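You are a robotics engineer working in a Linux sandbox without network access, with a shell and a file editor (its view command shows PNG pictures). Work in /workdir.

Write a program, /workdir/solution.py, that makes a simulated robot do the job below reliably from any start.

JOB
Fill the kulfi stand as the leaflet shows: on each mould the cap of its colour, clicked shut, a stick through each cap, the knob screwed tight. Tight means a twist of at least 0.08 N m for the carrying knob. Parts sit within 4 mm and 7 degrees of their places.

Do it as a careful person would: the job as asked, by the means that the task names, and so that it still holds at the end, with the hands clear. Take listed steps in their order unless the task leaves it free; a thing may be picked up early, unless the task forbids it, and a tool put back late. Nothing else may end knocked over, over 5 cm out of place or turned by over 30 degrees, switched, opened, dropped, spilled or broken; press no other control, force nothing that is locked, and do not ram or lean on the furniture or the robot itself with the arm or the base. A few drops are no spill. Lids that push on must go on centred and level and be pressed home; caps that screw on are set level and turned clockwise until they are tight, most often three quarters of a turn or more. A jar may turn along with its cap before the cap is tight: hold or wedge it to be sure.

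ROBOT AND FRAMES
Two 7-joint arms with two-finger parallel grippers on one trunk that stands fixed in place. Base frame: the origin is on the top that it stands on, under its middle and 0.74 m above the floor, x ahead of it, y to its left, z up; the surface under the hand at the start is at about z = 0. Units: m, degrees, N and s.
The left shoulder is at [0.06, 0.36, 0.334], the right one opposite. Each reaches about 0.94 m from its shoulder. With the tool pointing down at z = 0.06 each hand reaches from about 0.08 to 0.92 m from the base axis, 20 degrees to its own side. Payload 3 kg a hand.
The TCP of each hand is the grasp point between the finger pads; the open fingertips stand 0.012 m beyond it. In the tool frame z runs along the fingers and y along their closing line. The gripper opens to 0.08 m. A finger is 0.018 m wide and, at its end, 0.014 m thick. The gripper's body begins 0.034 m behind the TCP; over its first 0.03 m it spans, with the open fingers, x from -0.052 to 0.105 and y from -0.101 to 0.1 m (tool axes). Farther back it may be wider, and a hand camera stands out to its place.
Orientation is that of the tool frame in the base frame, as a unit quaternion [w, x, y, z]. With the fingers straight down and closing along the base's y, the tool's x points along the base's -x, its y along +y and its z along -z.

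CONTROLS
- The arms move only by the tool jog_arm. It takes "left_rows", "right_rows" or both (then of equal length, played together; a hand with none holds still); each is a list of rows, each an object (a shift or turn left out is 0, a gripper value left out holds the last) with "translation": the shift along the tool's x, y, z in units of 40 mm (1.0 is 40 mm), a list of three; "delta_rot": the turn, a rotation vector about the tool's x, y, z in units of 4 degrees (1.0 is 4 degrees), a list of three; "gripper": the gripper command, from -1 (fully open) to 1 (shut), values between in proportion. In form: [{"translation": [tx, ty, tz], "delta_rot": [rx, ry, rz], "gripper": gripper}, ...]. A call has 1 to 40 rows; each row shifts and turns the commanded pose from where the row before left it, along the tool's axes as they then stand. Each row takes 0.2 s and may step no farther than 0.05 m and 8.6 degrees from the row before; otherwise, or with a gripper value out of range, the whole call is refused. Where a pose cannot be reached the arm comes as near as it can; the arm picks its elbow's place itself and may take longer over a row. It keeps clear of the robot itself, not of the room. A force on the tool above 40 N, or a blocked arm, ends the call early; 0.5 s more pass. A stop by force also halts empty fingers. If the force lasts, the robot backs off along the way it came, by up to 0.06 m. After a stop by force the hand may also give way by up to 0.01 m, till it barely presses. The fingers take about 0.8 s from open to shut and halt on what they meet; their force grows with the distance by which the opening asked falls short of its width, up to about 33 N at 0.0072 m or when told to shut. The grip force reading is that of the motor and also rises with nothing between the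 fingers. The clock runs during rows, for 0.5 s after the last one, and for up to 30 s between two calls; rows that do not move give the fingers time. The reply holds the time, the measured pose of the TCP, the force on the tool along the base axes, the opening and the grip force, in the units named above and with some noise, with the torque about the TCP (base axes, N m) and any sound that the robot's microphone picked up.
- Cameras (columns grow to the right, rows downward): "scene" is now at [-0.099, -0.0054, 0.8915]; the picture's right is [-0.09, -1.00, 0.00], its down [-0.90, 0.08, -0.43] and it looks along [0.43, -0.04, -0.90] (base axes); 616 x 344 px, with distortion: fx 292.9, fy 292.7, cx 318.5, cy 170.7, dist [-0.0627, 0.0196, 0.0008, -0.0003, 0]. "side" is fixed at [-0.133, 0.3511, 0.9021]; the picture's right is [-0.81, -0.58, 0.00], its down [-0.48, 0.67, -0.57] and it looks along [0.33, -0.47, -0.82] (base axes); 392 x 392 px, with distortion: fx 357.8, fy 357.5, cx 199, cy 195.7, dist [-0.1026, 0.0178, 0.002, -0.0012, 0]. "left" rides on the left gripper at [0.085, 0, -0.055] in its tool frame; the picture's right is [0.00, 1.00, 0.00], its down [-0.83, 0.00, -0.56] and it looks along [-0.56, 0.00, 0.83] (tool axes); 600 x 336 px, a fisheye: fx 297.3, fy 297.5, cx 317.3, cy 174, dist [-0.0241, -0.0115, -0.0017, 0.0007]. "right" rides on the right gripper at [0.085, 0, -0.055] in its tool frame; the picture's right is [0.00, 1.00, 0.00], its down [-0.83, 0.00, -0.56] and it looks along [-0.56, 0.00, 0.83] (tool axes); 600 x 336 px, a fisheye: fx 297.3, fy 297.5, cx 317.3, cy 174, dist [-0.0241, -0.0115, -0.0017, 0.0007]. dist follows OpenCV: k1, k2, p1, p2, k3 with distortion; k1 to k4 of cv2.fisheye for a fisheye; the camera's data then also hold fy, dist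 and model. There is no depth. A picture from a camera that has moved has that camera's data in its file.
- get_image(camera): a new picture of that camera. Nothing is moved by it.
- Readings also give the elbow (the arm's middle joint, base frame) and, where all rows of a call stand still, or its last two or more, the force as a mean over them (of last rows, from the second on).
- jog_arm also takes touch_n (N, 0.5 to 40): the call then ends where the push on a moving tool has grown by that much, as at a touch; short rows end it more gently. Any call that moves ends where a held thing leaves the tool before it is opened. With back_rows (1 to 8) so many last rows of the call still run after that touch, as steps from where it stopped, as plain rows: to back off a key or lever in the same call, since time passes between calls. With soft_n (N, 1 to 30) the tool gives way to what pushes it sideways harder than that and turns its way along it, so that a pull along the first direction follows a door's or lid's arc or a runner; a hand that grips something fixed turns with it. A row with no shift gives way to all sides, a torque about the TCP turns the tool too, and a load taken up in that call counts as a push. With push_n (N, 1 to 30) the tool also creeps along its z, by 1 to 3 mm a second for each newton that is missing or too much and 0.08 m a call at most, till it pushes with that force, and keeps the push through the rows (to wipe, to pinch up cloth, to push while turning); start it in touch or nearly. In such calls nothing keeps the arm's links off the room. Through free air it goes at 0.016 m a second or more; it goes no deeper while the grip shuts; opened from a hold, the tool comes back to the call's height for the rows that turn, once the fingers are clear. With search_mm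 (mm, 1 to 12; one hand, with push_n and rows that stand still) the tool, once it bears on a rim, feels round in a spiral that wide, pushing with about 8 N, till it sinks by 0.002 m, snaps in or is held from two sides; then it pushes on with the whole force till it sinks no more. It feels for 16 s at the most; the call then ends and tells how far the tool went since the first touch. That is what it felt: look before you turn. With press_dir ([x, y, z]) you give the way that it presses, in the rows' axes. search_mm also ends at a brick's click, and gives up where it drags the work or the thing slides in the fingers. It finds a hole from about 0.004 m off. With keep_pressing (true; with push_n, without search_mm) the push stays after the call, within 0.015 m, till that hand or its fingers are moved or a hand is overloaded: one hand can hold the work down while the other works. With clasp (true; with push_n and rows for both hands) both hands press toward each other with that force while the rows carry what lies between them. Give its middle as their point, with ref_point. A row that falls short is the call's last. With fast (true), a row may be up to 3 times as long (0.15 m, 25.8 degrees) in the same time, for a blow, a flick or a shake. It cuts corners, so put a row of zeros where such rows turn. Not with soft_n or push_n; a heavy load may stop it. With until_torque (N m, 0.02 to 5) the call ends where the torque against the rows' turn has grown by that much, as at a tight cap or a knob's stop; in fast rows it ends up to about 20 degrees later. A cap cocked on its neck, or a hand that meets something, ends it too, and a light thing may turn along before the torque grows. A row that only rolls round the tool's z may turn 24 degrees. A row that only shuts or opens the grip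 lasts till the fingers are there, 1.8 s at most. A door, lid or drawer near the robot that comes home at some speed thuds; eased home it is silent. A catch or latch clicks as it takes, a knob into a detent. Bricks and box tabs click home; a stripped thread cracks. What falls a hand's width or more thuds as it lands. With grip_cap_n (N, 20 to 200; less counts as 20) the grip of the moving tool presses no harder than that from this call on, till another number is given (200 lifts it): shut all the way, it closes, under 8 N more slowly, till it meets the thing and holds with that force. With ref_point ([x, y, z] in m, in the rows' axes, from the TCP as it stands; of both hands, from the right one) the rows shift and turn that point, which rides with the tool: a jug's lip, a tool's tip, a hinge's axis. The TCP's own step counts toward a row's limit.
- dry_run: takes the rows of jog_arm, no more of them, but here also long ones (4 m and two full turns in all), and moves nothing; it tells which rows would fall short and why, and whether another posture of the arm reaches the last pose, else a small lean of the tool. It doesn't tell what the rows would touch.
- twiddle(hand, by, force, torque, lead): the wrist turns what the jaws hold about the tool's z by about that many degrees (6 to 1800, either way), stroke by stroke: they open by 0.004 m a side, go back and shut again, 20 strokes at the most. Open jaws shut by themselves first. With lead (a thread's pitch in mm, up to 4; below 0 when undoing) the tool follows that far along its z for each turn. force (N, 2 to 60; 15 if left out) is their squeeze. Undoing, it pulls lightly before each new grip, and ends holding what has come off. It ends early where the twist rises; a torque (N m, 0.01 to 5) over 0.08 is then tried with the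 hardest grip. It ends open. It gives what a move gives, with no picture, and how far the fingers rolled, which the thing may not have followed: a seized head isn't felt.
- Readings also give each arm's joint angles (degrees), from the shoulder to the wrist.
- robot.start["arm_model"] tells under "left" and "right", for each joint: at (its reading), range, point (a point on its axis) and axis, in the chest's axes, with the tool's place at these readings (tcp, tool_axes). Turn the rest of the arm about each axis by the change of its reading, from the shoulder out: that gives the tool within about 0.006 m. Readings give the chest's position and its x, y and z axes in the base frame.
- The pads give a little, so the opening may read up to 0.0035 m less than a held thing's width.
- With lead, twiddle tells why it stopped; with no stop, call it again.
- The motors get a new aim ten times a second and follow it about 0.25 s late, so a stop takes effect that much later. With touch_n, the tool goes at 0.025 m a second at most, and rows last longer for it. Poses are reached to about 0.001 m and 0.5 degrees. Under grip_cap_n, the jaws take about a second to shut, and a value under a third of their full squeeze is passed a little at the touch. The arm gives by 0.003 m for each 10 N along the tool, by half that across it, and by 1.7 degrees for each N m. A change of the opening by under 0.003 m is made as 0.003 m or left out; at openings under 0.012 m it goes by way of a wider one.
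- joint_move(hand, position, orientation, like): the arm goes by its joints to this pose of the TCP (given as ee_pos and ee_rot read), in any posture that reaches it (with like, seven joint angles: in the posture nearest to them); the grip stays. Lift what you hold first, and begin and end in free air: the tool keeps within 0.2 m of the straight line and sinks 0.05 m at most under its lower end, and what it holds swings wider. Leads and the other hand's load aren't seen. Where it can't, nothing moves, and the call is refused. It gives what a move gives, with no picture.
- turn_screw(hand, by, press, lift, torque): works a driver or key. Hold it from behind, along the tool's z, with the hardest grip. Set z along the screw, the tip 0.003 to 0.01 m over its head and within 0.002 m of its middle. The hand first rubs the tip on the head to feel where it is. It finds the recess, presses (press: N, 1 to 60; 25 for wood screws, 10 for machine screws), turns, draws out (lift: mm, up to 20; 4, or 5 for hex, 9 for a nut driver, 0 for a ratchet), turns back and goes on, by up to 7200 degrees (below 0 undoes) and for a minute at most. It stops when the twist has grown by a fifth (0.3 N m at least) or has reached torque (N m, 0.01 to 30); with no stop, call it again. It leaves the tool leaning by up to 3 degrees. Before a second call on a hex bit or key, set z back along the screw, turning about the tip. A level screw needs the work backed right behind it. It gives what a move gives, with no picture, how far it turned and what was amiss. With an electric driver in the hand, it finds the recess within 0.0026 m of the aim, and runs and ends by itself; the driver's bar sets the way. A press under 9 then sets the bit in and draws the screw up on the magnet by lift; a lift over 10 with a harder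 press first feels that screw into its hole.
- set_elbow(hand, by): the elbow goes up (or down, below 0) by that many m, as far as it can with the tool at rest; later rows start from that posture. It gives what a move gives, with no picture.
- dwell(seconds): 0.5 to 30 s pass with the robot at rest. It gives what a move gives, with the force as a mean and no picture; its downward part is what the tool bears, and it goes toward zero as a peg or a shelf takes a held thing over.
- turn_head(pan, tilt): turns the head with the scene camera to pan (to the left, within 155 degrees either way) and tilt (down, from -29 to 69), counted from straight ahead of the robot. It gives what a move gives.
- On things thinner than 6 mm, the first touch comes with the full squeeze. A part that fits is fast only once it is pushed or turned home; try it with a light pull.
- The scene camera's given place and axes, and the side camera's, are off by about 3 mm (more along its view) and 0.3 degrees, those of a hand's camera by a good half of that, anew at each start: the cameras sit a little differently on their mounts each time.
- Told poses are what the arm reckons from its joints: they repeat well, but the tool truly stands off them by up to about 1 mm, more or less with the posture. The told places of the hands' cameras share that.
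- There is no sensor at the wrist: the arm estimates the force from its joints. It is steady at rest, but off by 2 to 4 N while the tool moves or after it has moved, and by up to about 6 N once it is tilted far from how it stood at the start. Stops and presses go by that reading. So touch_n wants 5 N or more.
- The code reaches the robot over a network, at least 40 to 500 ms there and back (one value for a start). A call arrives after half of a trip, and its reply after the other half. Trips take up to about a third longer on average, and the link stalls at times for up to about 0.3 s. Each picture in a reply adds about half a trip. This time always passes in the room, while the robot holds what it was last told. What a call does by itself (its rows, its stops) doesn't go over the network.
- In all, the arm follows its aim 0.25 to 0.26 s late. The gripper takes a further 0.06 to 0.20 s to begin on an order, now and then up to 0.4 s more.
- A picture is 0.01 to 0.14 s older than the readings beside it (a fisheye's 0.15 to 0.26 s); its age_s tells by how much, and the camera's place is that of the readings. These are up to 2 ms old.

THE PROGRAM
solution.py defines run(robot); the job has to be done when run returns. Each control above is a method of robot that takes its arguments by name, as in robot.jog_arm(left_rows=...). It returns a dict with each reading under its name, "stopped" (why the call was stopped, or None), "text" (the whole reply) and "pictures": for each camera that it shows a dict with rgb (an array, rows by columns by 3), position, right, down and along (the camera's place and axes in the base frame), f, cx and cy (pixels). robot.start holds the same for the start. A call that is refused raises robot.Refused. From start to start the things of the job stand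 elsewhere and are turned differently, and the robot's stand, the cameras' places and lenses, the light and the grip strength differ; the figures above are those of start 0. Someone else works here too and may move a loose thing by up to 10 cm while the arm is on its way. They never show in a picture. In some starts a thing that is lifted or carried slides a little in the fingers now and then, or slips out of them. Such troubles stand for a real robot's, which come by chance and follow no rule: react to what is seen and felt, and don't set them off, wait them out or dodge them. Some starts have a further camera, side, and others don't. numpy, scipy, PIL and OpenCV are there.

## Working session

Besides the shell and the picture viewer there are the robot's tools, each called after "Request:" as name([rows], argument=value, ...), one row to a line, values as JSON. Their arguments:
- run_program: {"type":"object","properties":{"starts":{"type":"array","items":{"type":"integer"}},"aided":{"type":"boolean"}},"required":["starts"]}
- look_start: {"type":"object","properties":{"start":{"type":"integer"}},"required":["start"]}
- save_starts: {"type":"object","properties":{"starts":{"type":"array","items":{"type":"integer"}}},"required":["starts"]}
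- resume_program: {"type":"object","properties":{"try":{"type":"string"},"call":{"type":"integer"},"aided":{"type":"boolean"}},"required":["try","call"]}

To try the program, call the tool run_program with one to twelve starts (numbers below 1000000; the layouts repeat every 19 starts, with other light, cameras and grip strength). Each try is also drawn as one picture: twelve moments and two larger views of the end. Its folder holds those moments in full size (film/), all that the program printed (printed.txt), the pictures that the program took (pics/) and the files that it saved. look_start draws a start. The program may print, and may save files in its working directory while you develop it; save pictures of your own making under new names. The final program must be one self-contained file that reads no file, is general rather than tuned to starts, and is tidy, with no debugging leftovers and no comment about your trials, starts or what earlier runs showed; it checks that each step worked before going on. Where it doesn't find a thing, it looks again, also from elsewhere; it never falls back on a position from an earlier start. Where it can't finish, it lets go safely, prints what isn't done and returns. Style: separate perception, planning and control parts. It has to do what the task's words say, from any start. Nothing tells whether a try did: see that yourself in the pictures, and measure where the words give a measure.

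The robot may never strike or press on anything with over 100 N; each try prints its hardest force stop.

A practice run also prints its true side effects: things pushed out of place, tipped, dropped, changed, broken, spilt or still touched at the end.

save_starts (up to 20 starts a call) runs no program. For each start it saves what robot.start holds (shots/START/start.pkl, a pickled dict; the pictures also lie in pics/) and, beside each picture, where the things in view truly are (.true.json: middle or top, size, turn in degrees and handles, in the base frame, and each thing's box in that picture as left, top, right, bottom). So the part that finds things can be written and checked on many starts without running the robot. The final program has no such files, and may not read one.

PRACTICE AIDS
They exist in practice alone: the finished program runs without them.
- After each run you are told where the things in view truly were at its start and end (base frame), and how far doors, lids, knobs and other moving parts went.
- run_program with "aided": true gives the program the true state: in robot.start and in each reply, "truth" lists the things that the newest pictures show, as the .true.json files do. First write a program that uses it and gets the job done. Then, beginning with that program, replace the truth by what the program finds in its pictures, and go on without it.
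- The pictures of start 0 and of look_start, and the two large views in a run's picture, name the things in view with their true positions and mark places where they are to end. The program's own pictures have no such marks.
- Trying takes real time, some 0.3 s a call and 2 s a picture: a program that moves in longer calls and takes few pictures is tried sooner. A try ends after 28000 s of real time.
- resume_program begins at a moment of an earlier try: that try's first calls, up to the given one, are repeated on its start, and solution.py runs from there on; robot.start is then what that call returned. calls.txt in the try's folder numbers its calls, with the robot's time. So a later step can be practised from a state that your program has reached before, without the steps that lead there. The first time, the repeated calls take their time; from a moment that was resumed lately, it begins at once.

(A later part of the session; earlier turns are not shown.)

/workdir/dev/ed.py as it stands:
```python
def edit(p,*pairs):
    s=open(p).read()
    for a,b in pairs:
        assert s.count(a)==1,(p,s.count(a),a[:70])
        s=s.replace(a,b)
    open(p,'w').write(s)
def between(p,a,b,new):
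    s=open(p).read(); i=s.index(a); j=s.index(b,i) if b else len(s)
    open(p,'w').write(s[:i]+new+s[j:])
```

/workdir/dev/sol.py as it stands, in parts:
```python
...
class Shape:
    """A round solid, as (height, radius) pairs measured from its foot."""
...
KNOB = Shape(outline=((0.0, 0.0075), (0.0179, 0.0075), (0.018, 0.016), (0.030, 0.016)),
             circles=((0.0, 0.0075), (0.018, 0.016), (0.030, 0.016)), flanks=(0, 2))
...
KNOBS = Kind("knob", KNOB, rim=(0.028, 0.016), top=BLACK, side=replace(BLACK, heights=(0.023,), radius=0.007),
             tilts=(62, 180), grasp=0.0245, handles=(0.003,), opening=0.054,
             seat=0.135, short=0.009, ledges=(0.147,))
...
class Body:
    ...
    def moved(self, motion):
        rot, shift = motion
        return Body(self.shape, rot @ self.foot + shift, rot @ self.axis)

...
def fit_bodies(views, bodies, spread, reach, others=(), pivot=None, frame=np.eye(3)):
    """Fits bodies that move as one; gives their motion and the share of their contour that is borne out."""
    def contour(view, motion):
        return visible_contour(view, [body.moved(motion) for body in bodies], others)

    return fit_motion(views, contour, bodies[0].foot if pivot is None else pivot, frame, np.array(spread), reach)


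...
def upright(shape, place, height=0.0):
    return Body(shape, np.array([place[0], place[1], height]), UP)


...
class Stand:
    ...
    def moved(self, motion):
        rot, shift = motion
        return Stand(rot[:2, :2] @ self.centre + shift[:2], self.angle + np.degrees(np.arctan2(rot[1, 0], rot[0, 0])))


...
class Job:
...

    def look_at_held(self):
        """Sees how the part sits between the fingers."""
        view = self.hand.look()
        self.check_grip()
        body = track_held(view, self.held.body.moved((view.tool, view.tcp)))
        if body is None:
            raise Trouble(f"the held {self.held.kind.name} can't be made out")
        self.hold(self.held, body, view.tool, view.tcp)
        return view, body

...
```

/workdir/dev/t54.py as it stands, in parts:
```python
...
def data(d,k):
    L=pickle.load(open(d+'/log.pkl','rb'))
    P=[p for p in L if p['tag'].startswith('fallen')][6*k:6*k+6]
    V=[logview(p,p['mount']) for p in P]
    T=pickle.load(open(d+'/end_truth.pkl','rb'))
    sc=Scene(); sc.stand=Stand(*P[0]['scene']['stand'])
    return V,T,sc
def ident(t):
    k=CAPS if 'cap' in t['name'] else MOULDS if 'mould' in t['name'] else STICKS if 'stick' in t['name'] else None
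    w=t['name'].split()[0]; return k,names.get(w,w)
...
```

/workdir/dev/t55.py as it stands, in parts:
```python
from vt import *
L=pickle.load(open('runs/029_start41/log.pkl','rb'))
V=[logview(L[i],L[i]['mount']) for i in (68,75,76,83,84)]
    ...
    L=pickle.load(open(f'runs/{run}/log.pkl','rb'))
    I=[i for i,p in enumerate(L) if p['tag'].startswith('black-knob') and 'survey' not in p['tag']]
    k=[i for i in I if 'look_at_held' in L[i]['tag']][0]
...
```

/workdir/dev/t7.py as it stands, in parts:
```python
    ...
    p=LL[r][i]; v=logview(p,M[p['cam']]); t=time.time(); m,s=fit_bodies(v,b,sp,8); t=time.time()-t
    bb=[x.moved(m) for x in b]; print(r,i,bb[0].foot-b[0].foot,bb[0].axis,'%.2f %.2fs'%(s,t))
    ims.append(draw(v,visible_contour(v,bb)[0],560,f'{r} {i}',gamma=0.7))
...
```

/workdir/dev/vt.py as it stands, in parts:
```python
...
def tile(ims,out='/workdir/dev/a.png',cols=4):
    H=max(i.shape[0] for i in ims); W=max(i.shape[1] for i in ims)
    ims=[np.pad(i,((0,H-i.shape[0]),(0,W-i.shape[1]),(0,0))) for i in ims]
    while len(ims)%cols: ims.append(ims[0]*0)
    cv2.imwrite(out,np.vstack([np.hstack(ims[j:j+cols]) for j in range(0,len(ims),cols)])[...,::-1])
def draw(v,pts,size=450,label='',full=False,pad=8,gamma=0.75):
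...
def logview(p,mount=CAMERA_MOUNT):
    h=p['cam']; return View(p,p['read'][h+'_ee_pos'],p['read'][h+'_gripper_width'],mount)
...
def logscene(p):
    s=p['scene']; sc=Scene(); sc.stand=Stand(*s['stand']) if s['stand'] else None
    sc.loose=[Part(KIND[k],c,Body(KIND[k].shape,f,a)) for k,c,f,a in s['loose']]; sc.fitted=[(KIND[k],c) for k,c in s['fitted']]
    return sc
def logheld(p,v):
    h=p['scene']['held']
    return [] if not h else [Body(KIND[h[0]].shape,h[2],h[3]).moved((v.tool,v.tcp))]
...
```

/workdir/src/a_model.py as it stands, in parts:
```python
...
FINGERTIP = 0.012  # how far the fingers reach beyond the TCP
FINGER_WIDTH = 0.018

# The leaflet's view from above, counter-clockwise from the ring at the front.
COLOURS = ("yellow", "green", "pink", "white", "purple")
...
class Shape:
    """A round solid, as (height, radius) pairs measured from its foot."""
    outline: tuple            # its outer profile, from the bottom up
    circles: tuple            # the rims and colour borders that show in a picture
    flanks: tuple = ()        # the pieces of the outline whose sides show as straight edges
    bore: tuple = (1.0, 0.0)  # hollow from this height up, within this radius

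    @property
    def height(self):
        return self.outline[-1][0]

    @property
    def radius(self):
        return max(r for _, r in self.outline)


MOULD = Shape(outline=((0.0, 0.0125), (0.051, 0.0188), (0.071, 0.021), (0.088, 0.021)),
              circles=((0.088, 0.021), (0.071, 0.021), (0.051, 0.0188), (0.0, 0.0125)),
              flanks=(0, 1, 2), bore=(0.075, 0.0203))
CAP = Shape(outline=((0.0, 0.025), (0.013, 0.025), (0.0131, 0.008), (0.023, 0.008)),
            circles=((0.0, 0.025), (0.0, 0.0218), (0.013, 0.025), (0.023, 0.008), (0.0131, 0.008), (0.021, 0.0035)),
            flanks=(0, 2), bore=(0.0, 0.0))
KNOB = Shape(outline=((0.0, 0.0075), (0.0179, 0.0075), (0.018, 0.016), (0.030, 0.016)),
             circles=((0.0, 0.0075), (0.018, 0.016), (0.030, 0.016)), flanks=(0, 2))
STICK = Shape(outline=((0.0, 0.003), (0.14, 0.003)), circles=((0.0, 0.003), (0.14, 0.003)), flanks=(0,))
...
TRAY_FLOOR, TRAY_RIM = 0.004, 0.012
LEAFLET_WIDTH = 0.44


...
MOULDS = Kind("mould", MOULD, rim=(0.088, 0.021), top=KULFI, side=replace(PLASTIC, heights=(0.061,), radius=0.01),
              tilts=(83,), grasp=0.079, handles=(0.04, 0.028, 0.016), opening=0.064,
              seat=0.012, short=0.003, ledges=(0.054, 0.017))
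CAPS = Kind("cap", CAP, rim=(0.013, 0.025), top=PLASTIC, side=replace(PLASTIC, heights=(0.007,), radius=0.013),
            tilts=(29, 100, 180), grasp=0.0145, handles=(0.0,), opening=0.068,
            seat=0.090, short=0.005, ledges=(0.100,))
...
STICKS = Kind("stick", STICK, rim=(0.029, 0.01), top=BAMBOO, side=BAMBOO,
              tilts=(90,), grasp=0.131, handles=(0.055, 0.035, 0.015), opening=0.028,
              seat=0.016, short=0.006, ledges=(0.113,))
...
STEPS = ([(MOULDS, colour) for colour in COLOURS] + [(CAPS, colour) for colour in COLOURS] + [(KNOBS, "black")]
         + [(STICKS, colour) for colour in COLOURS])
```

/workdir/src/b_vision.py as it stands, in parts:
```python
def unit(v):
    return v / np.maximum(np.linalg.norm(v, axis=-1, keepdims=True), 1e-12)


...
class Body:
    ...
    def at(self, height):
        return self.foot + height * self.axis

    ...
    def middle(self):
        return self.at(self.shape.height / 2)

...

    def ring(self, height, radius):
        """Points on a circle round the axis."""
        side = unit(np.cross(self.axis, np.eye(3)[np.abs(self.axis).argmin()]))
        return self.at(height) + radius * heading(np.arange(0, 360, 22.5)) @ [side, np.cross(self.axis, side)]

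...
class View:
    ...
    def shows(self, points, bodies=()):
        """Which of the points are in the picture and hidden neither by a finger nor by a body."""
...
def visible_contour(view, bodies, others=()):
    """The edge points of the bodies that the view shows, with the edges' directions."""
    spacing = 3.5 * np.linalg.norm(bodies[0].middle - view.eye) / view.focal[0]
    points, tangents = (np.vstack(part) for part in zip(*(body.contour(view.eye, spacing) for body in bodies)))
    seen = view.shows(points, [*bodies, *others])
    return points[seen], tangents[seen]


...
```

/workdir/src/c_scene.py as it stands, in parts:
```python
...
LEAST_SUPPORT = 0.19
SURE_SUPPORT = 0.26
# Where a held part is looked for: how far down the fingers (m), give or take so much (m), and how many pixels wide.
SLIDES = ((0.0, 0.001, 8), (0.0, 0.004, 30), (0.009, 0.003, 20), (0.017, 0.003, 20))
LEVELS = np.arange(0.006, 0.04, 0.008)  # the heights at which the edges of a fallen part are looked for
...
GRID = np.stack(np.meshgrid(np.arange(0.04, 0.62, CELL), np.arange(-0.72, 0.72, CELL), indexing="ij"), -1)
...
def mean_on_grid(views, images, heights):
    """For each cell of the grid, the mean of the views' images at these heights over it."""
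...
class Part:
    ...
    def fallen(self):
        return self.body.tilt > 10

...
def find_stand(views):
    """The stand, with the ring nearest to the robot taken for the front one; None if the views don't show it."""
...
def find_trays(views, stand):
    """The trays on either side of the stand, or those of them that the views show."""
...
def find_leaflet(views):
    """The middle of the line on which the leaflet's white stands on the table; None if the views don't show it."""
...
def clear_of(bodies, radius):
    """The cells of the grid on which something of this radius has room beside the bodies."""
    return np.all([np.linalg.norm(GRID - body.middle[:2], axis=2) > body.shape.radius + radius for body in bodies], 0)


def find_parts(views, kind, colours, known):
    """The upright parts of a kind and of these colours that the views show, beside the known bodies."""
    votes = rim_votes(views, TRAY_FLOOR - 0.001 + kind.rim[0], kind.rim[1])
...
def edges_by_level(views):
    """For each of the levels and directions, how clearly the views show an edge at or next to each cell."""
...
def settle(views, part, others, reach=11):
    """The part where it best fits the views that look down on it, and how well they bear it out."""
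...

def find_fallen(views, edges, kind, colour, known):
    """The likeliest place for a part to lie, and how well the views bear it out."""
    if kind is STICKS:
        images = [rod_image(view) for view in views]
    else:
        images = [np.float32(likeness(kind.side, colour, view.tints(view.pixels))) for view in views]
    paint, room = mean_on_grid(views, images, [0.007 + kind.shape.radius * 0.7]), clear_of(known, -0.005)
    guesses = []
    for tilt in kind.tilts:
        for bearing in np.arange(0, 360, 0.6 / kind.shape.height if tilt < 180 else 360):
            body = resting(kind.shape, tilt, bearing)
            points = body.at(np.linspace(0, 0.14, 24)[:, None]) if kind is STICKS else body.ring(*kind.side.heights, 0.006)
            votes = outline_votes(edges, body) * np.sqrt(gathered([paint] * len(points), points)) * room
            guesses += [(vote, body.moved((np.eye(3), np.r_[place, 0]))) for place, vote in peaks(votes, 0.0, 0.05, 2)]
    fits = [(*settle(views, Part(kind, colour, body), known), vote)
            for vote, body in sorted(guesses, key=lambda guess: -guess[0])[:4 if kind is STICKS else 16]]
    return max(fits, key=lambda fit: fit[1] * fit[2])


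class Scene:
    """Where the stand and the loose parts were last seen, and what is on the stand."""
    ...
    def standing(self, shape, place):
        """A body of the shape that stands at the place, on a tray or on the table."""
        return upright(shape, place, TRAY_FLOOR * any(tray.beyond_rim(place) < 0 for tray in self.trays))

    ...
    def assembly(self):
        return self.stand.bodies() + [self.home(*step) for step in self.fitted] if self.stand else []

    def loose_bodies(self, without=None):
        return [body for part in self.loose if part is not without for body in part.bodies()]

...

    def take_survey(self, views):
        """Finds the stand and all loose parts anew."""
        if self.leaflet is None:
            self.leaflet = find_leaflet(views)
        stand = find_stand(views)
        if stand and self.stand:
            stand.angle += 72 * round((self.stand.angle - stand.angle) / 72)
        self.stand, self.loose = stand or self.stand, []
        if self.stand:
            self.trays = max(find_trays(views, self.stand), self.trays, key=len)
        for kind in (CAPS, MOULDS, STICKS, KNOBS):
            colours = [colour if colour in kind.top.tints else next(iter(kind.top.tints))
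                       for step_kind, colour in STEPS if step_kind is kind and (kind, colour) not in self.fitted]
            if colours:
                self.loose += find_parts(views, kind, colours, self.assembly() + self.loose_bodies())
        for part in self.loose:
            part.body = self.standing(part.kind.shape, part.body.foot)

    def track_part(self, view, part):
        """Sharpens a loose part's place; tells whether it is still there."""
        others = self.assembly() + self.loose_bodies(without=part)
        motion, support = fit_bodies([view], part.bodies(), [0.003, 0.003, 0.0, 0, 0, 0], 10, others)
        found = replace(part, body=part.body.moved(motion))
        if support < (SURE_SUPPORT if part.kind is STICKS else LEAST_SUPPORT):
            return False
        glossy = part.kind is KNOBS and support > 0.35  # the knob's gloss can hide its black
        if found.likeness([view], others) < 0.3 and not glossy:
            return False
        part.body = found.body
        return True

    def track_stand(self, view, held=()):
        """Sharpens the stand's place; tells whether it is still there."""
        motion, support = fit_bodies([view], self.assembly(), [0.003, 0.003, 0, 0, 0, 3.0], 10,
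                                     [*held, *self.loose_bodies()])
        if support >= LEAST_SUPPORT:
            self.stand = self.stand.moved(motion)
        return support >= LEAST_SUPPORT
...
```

View /workdir/dev/a.png

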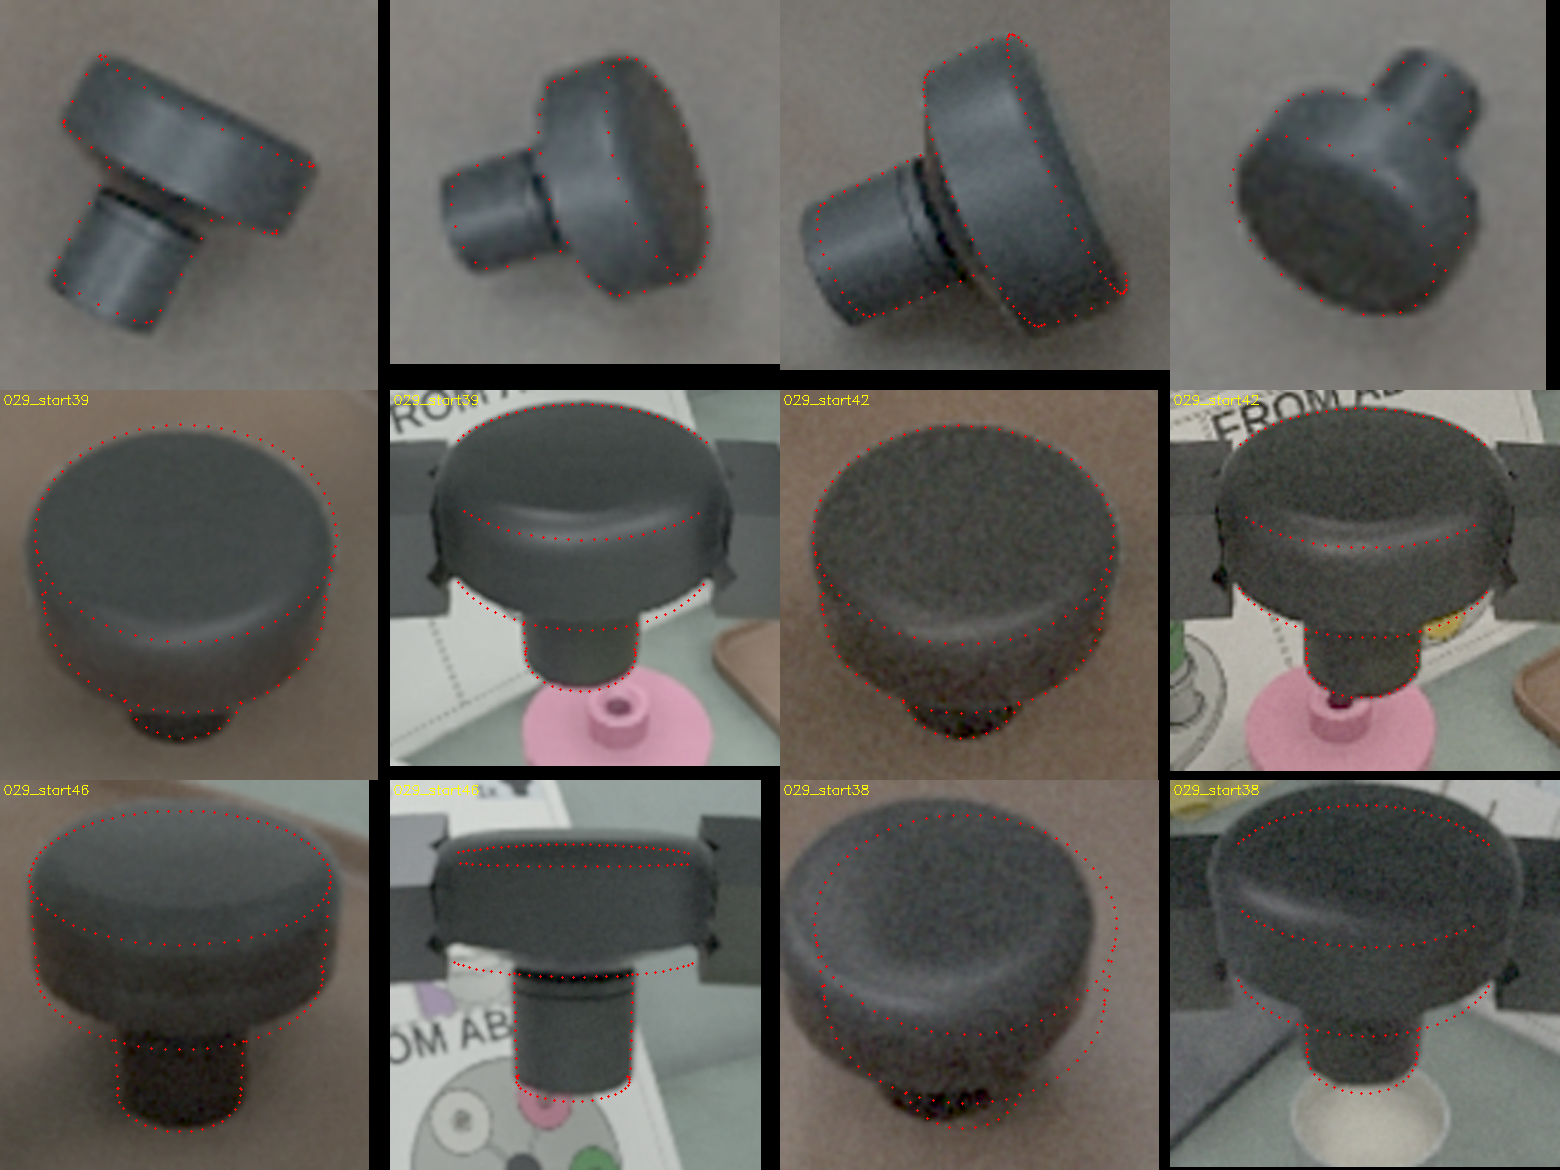

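```bash
cd /workdir; export OMP_NUM_THREADS=1 OPENBLAS_NUM_THREADS=1; cat > dev/t56.py <<'E'
from vt import *
D=[]
for d in sorted(glob.glob('runs/029*')+glob.glob('runs/026*')):
    if d.endswith('029_start41'): continue
    try: L=pickle.load(open(d+'/log.pkl','rb'))
    except Exception: continue
    I=[i for i,p in enumerate(L) if p['tag'].startswith('black-knob') and 'look_at_held' in p['tag']]
    if not I: continue
    k=I[0]; p=L[k-1]; v=logview(p,p['mount']); q=[q for q in logscene(p).loose if q.kind is KNOBS][0]
    p=L[k]; w=logview(p,p['mount']); D.append((d[5:],v,upright(KNOB,q.body.foot,0.004),w,logheld(p,w)[0]))
pickle.dump(D,open('dev/knobs.pkl','wb'))
def shape(R,r,lo,hi,Rt,Rl):
    return Shape(outline=((0.0,r),(lo-0.0001,r),(lo,Rl),(lo+0.001,R),(hi-0.0015,R),(hi,Rt)),circles=((0.0,r),(lo,Rl),(hi,Rt)),flanks=(0,3))
def score(x,show=False):
    S=[]
    for n,v,b,w,h in D:
        b=replace(b,shape=shape(*x)); h=replace(h,shape=b.shape)
        m,s=fit_bodies([v],[b],[0.003,0.003,0,0,0,0],10); m2,s2=fit_bodies([w],[h],[0.001,0.0004,0.001,0.2,1.2,0],10,pivot=w.tcp,frame=w.tool)
        S.append((s,s2))
        if show: print(n,'%.2f %.2f'%(s,s2),(1000*(b.moved(m).foot-b.foot)@v.tool).round(1),(1000*(h.moved(m2).foot-h.foot)@w.tool).round(1))
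    return np.mean(S)
x=np.array([0.0165,0.0075,0.0205,0.031,0.016,0.0163]); best=score(x); print(best)
for step in (0.0006,0.0003,0.0003):
    for i in range(6):
        for sg in (1,-1):
            while True:
                y=x.copy(); y[i]+=sg*step; s=score(y)
                if s>best+0.001: x,best=y,s
                else: break
    print(x,best,flush=True)
score(x,True)
E
python3 dev/t56.py
```

```text
0.5231698423146833
[0.0165 0.0075 0.0205 0.031  0.016  0.0163] 0.5231698423146833
[0.0162 0.0078 0.0205 0.0307 0.016  0.0166] 0.5490547685935366
[0.0162 0.0078 0.0205 0.0304 0.016  0.0166] 0.550563578382224
026_start19 0.58 0.54 [ 0.4 -0.5  0.1] [-0.4  0.   0.8]
026_start21 0.58 0.62 [0.2 2.  0.1] [-0.3 -0.1 -0.3]
026_start23 0.51 0.57 [ 0.7 -0.4 -0. ] [-0.3 -0.  -0.1]
026_start26 0.47 0.67 [ 1.   0.5 -0. ] [-1.2 -0.1  0.6]
026_start27 0.46 0.55 [ 0.9 -0.8  0.4] [ 0.6 -0.   0. ]
026_start29 0.51 0.65 [ 0.7 -0.3  0. ] [-0.4  0.   0.3]
026_start30 0.53 0.67 [-0.3  0.1 -0. ] [-1.3 -0.1  0.4]
026_start32 0.47 0.69 [ 0.6  0.  -0. ] [-0.7  0.1  0.1]
026_start33 0.60 0.57 [1.4 1.8 0.3] [-0.9 -0.1  0.2]
026_start34 0.35 0.44 [ 0.7  0.2 -0.4] [ 0.4 -0.  -1.4]
026_start35 0.50 0.64 [ 0.7 -0.3  0. ] [-1.2 -0.   0.3]
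026_start36 0.50 0.67 [ 0.2 -0.7 -0.1] [-0.1 -0.1 -0.1]
029_start19 0.57 0.58 [ 0.1 -0.5  0. ] [-0.9 -0.1  0.6]
029_start38 0.48 0.49 [2.2 3.3 0. ] [ 2.1  0.1 -3.8]
029_start39 0.52 0.66 [ 1.6  0.7 -0. ] [-1.3 -0.   0.5]
029_start40 0.52 0.62 [ 1.  -1.   0.2] [-0.8 -0.1  0.2]
029_start42 0.51 0.64 [ 0.5 -0.2  0. ] [-0.2 -0.   0.1]
029_start43 0.46 0.61 [0.5 0.2 0. ] [-1.  -0.1  0.1]
029_start44 0.48 0.66 [ 1.   0.5 -0.3] [-0.7 -0.2  0.6]
029_start45 0.51 0.66 [ 0.6 -0.2  0. ] [-0.5 -0.1  0.2]
029_start46 0.32 0.43 [ 0.4 -0.4 -0.2] [-1.7 -0.   0.8]
029_start47 0.45 0.65 [0.5 0.1 0. ] [-0.3 -0.2 -0.8]
029_start48 0.55 0.62 [1.1 0.4 0. ] [-0.7 -0.1 -0.3]
```

```bash
cd /workdir; export OMP_NUM_THREADS=1 OPENBLAS_NUM_THREADS=1; for d in runs/029*; do grep -A4 "twi .*torque asked" $d/trace.txt | grep -o "ouch_n=7.0 \[[^]]*\]" | tail -1 | awk '{printf "%s ", $NF}'; done; echo
python3 - <<'E'
import sys; sys.path.insert(0,'dev')
from ed import *
p='src/a_model.py'
edit(p,('''KNOB = Shape(outline=((0.0, 0.0075), (0.0179, 0.0075), (0.018, 0.016), (0.030, 0.016)),
             circles=((0.0, 0.0075), (0.018, 0.016), (0.030, 0.016)), flanks=(0, 2))''',
'''KNOB = Shape(outline=((0.0, 0.0077), (0.0204, 0.0077), (0.0205, 0.0164), (0.030, 0.0164), (0.0315, 0.013)),
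             circles=((0.0, 0.0077), (0.0205, 0.0165), (0.0305, 0.016)), flanks=(0, 2))'''),
('''        return max(r for _, r in self.outline)
''','''        return max(r for _, r in self.outline)

    def width_at(self, height):
        """What the jaws read when they hold it at that height."""
        return 2 * np.interp(height + np.linspace(-0.008, 0.008, 9), *zip(*self.outline)).max() - 0.0005
'''),
('tilts=(29, 100, 180)','tilts=(29, 180)'),
('''BASE_X''','''BASE_X''') if False else ('''LEAFLET_WIDTH = 0.44
''','''LEAFLET_WIDTH = 0.44
'''))
p='src/c_scene.py'
edit(p,('''SURE_SUPPORT = 0.26
''','''SURE_SUPPORT = 0.26
LEAST_FALLEN = 0.145  # of a fallen part's votes times its support
'''),
('''    """The cells of the grid on which something of this radius has room beside the bodies."""
    return np.all([np.linalg.norm(GRID - body.middle[:2], axis=2) > body.shape.radius + radius for body in bodies], 0)
''','''    """The cells of the grid on which something of this radius has room beside the bodies."""
    room = np.ones(GRID.shape[:2], bool)
    for x, y, width, _ in (column for body in bodies for column in body.columns()):
        room &= np.hypot(GRID[..., 0] - x, GRID[..., 1] - y) > width + radius
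    return room
'''),
('''def find_fallen(views, edges, kind, colour, known):
    """The likeliest place for a part to lie, and how well the views bear it out."""''',
'''def find_fallen(views, edges, kind, colour, known, back):
    """A part where it has fallen, short of the table's back, and how well the views bear it out; or None and 0."""'''),
('''    paint, room = mean_on_grid(views, images, [0.007 + kind.shape.radius * 0.7]), clear_of(known, -0.005)
''','''    paint = mean_on_grid(views, images, [0.007 + kind.shape.radius * 0.7])
    room = clear_of(known, 0.002 if kind is STICKS else -0.005) * (GRID[..., 0] > 0.13) * (GRID[..., 0] < back)
'''),
('''    return max(fits, key=lambda fit: fit[1] * fit[2])
''','''    part, support, vote = max(fits, key=lambda fit: fit[1] * fit[2], default=(None, 0, 0))
    return (part, support) if support * vote > LEAST_FALLEN * (2 if kind is STICKS else 1) else (None, 0.0)
'''))
between(p,'    def take_survey(','    def track_part(','''    def take_survey(self, views):
        """Finds the stand and all loose parts anew."""
        if self.leaflet is None:
            self.leaflet = find_leaflet(views)
        stand, before = find_stand(views), self.loose if self.stand else None
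        if stand and self.stand:
            stand.angle += 72 * round((self.stand.angle - stand.angle) / 72)
        self.stand, self.loose = stand or self.stand, []
        if self.stand is None:
            return
        self.trays = max(find_trays(views, self.stand), self.trays, key=len)
        wanted = [(kind, "bamboo" if kind is STICKS else colour) for kind, colour in STEPS
                  if (kind, colour) not in self.fitted]
        for kind in (CAPS, MOULDS, STICKS, KNOBS):
            colours = [colour for wanted_kind, colour in wanted if wanted_kind is kind]
            self.loose += find_parts(views, kind, colours, self.assembly() + self.loose_bodies()) if colours else []
        for part in self.loose:
            part.body = self.standing(part.kind.shape, part.body.foot)
            wanted.remove((part.kind, part.colour))
        moved = [part for part in self.loose if before is not None and part.kind is not STICKS
                 and not any(old.kind is part.kind and np.linalg.norm(old.body.foot - part.body.foot) < 0.006
                             and not old.fallen for old in before)]
        if moved or wanted:
            self.look_for_fallen(views, moved, wanted)

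    def look_for_fallen(self, views, moved, missing):
        """Sees whether the parts that are missing, or that seem to stand at new places, have fallen over."""
        edges, back = edges_by_level(views), 0.56 if self.leaflet is None else self.leaflet[0] - 0.005
        for kind, colour, part in [(part.kind, part.colour, part) for part in moved] + [(*it, None) for it in missing]:
            others = self.assembly() + self.loose_bodies(without=part)
            fallen, support = find_fallen(views, edges, kind, colour, others, back)
            if fallen and not part:
                self.loose.append(fallen)
            elif fallen and support > settle(views, part, others)[1] + 0.05:
                part.body = fallen.body

''')
edit('src/b_vision.py',('''    def ring(self''','''    @property
    def bearing(self):
        """The direction in which it leans or lies; 0 where it stands on either end."""
        return np.degrees(np.arctan2(self.axis[1], self.axis[0])) * (FALLEN < self.tilt < UPSIDE_DOWN)

    def columns(self):
        """Upright columns (x, y, radius, top) that together cover it."""
        sin, radius = np.hypot(*self.axis[:2]), self.shape.radius
        ends = self.at(np.linspace(0, self.shape.height, 2 + int(self.shape.height * sin / 0.012))[:, None])
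        return [(*(first + last)[:2] / 2, radius + np.linalg.norm((last - first)[:2]) / 2,
                 max(first[2], last[2]) + radius * sin) for first, last in zip(ends, ends[1:])]

    def ring(self'''))
edit(p,('self.body.tilt > 10','self.body.tilt > FALLEN'))
edit('src/a_model.py',('''FINGER_WIDTH = 0.018
''','''FINGER_WIDTH = 0.018
FALLEN, UPSIDE_DOWN = 10.0, 155.0  # the tilts from which a part counts as such
'''))
E
cat > dev/t57.py <<'E'
from t54 import *
ims=[]; k=int(sys.argv[1])
for d in sorted(glob.glob('/workdir/runs/030*')):
    L=pickle.load(open(d+'/log.pkl','rb')); V,T,_=data(d,k)
    sc=Scene(); sc.take_survey([logview(p,p['mount']) for p in L if 'survey' in p['tag']][:6]); n0=len(sc.loose)
    sc.loose=logscene([p for p in L if p['tag'].startswith('fallen')][0]).loose
    t0=time.time(); sc.take_survey(V); out=[]; used=[]
    for q in sc.loose:
        if q.kind is KNOBS: out.append(f'knob t{q.body.tilt:.0f}')
        else:
            C=[t for t in T if ident(t)[0] is q.kind and (q.kind is STICKS or ident(t)[1]==q.colour)]
            if not C: out.append(f'?{q.colour} {q.kind.name}'); continue
            t=min(C,key=lambda t:np.linalg.norm(q.body.middle-t['centre'])); e=np.linalg.norm(q.body.middle-t['centre'])*1000; used.append(id(t))
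            if q.fallen or t['tilt']>6 or e>6: out.append(f"{'BAD ' if e>10 or min(abs(q.body.tilt-t['tilt']),abs(180-q.body.tilt-t['tilt']) if q.kind is STICKS else 99)>12 else ''}{q.colour[:3]}-{q.kind.name} t{q.body.tilt:.0f}/{t['tilt']} e{e:.0f}")
        if q.kind is KNOBS:
            w=max(V,key=lambda w:w.shows(q.body.middle[None])[0]*unit(w.eye-q.body.middle)[2]); ims.append(draw(w,[visible_contour(w,[q.body])[0]],155,d[-2:]+' %d'%q.body.tilt,pad=12))
    print(d[-7:],n0,len(sc.loose),'%.0fs'%(time.time()-t0),' | '.join(out),'MISSED',[(t['name'],t['tilt']) for t in T if ident(t)[0] and id(t) not in used],flush=True)
tile(ims,cols=10,out=f'/workdir/dev/k{k}.png')
E
python3 dev/t57.py 0 > dev/o1.txt 2>&1 & python3 dev/t57.py 1 > dev/o2.txt 2>&1; wait; cat dev/o1.txt dev/o2.txt; python3 -c "
import cv2,numpy as np
cv2.imwrite('dev/a.png',np.vstack([cv2.resize(cv2.imread(f'dev/k{k}.png'),(1550,155)) for k in (0,1)]))"
```

```text
0.1793] 0.1794] 0.1793] 0.1789] 0.1792] 0.1797] 0.1795] 0.1794] 0.1801] 0.1799] 0.1795] 
start20 16 15 27s knob t0 | yel-mould t85/83 e1 | bam-stick t87/85 e6 | bam-stick t87/86 e1 MISSED [('purple mould cap', 110)]
start22 16 15 27s yel-cap t28/29 e2 | whi-cap t178/180 e2 | BAD bam-stick t0/0 e49 | BAD bam-stick t0/0 e16 | knob t178 MISSED [('bamboo stick', 90), ('bamboo stick', 79), ('pink mould cap', 0)]
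start24 16 16 27s pur-cap t178/180 e1 | knob t0 | bam-stick t87/90 e2 | bam-stick t89/86 e2 MISSED []
start25 16 16 25s BAD bam-stick t0/0 e50 | BAD bam-stick t0/85 e98 | knob t0 | gre-mould t84/83 e2 | pin-mould t84/83 e2 | whi-mould t82/83 e2 MISSED [('bamboo stick', 96)]
start28 16 15 33s knob t179 | bam-stick t84/97 e2 | bam-stick t97/95 e2 MISSED [('purple mould cap', 180)]
start31 16 16 31s knob t172 | pin-mould t84/83 e1 | whi-mould t76/76 e3 | bam-stick t91/90 e3 | bam-stick t94/81 e6 MISSED []
start38 16 16 28s yel-cap t172/172 e3 | BAD bam-stick t0/99 e96 | BAD bam-stick t0/2 e48 | bam-stick t0/0 e6 | knob t0 | gre-mould t81/83 e2 | pin-mould t84/83 e1 | whi-mould t86/83 e3 MISSED [('bamboo stick', 90)]
start41 16 14 27s whi-mould t84/83 e1 | knob t177 | bam-stick t89/90 e5 MISSED [('rose mould', 142), ('bamboo stick', 99)]
start44 16 16 33s knob t51 | yel-mould t83/83 e1 | pin-mould t88/83 e2 | whi-mould t82/83 e2 | pur-mould t83/83 e2 | bam-stick t91/90 e1 | bam-stick t92/90 e5 MISSED []
start47 16 14 27s pur-cap t28/29 e2 | BAD bam-stick t0/1 e26 | gre-mould t83/83 e1 | pur-mould t83/83 e2 | bam-stick t89/90 e2 MISSED [('bamboo stick', 111), ('yellow mould cap', 0)]
start20 16 15 24s BAD bam-stick t0/0 e51 | BAD bam-stick t0/0 e39 | knob t0 | yel-mould t82/83 e2 MISSED [('bamboo stick', 85), ('bamboo stick', 86), ('purple mould cap', 110)]
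start22 16 15 26s yel-cap t29/29 e2 | whi-cap t178/180 e2 | BAD bam-stick t0/0 e49 | BAD bam-stick t0/0 e34 | knob t175 MISSED [('bamboo stick', 90), ('bamboo stick', 79), ('pink mould cap', 0)]
start24 16 16 25s pur-cap t179/180 e1 | BAD bam-stick t0/0 e50 | knob t0 | bam-stick t85/86 e0 MISSED [('bamboo stick', 90)]
start25 16 16 24s BAD bam-stick t0/85 e98 | BAD bam-stick t0/0 e49 | knob t62 | gre-mould t81/83 e3 | pin-mould t80/83 e3 | whi-mould t84/83 e2 MISSED [('bamboo stick', 96)]
start28 16 15 27s BAD bam-stick t0/0 e49 | BAD bam-stick t0/0 e48 | knob t179 MISSED [('bamboo stick', 95), ('bamboo stick', 97), ('purple mould cap', 180)]
start31 16 16 28s BAD bam-stick t0/0 e48 | BAD bam-stick t0/0 e48 | pin-mould t84/83 e1 | whi-mould t77/76 e3 | knob t173 MISSED [('bamboo stick', 81), ('bamboo stick', 90)]
start38 16 16 25s BAD yel-cap t20/172 e11 | bam-stick t0/0 e6 | BAD bam-stick t0/2 e95 | BAD bam-stick t0/2 e46 | knob t67 | gre-mould t83/83 e4 | pin-mould t81/83 e2 | whi-mould t84/83 e2 MISSED [('bamboo stick', 99), ('bamboo stick', 90)]
start41 16 15 28s BAD bam-stick t0/0 e50 | knob t48 | whi-mould t85/83 e1 | bam-stick t93/90 e5 MISSED [('rose mould', 142), ('bamboo stick', 99)]
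start44 16 16 29s BAD bam-stick t0/0 e50 | BAD bam-stick t0/0 e49 | knob t177 | yel-mould t83/83 e2 | pin-mould t88/83 e4 | whi-mould t85/83 e2 | pur-mould t83/83 e3 MISSED [('bamboo stick', 90), ('bamboo stick', 90)]
start47 16 15 27s pur-cap t29/29 e2 | BAD bam-stick t0/1 e49 | BAD bam-stick t0/1 e18 | pur-mould t83/83 e3 | knob t65 MISSED [('bamboo stick', 90), ('pista mould', 83), ('bamboo stick', 111)]
```

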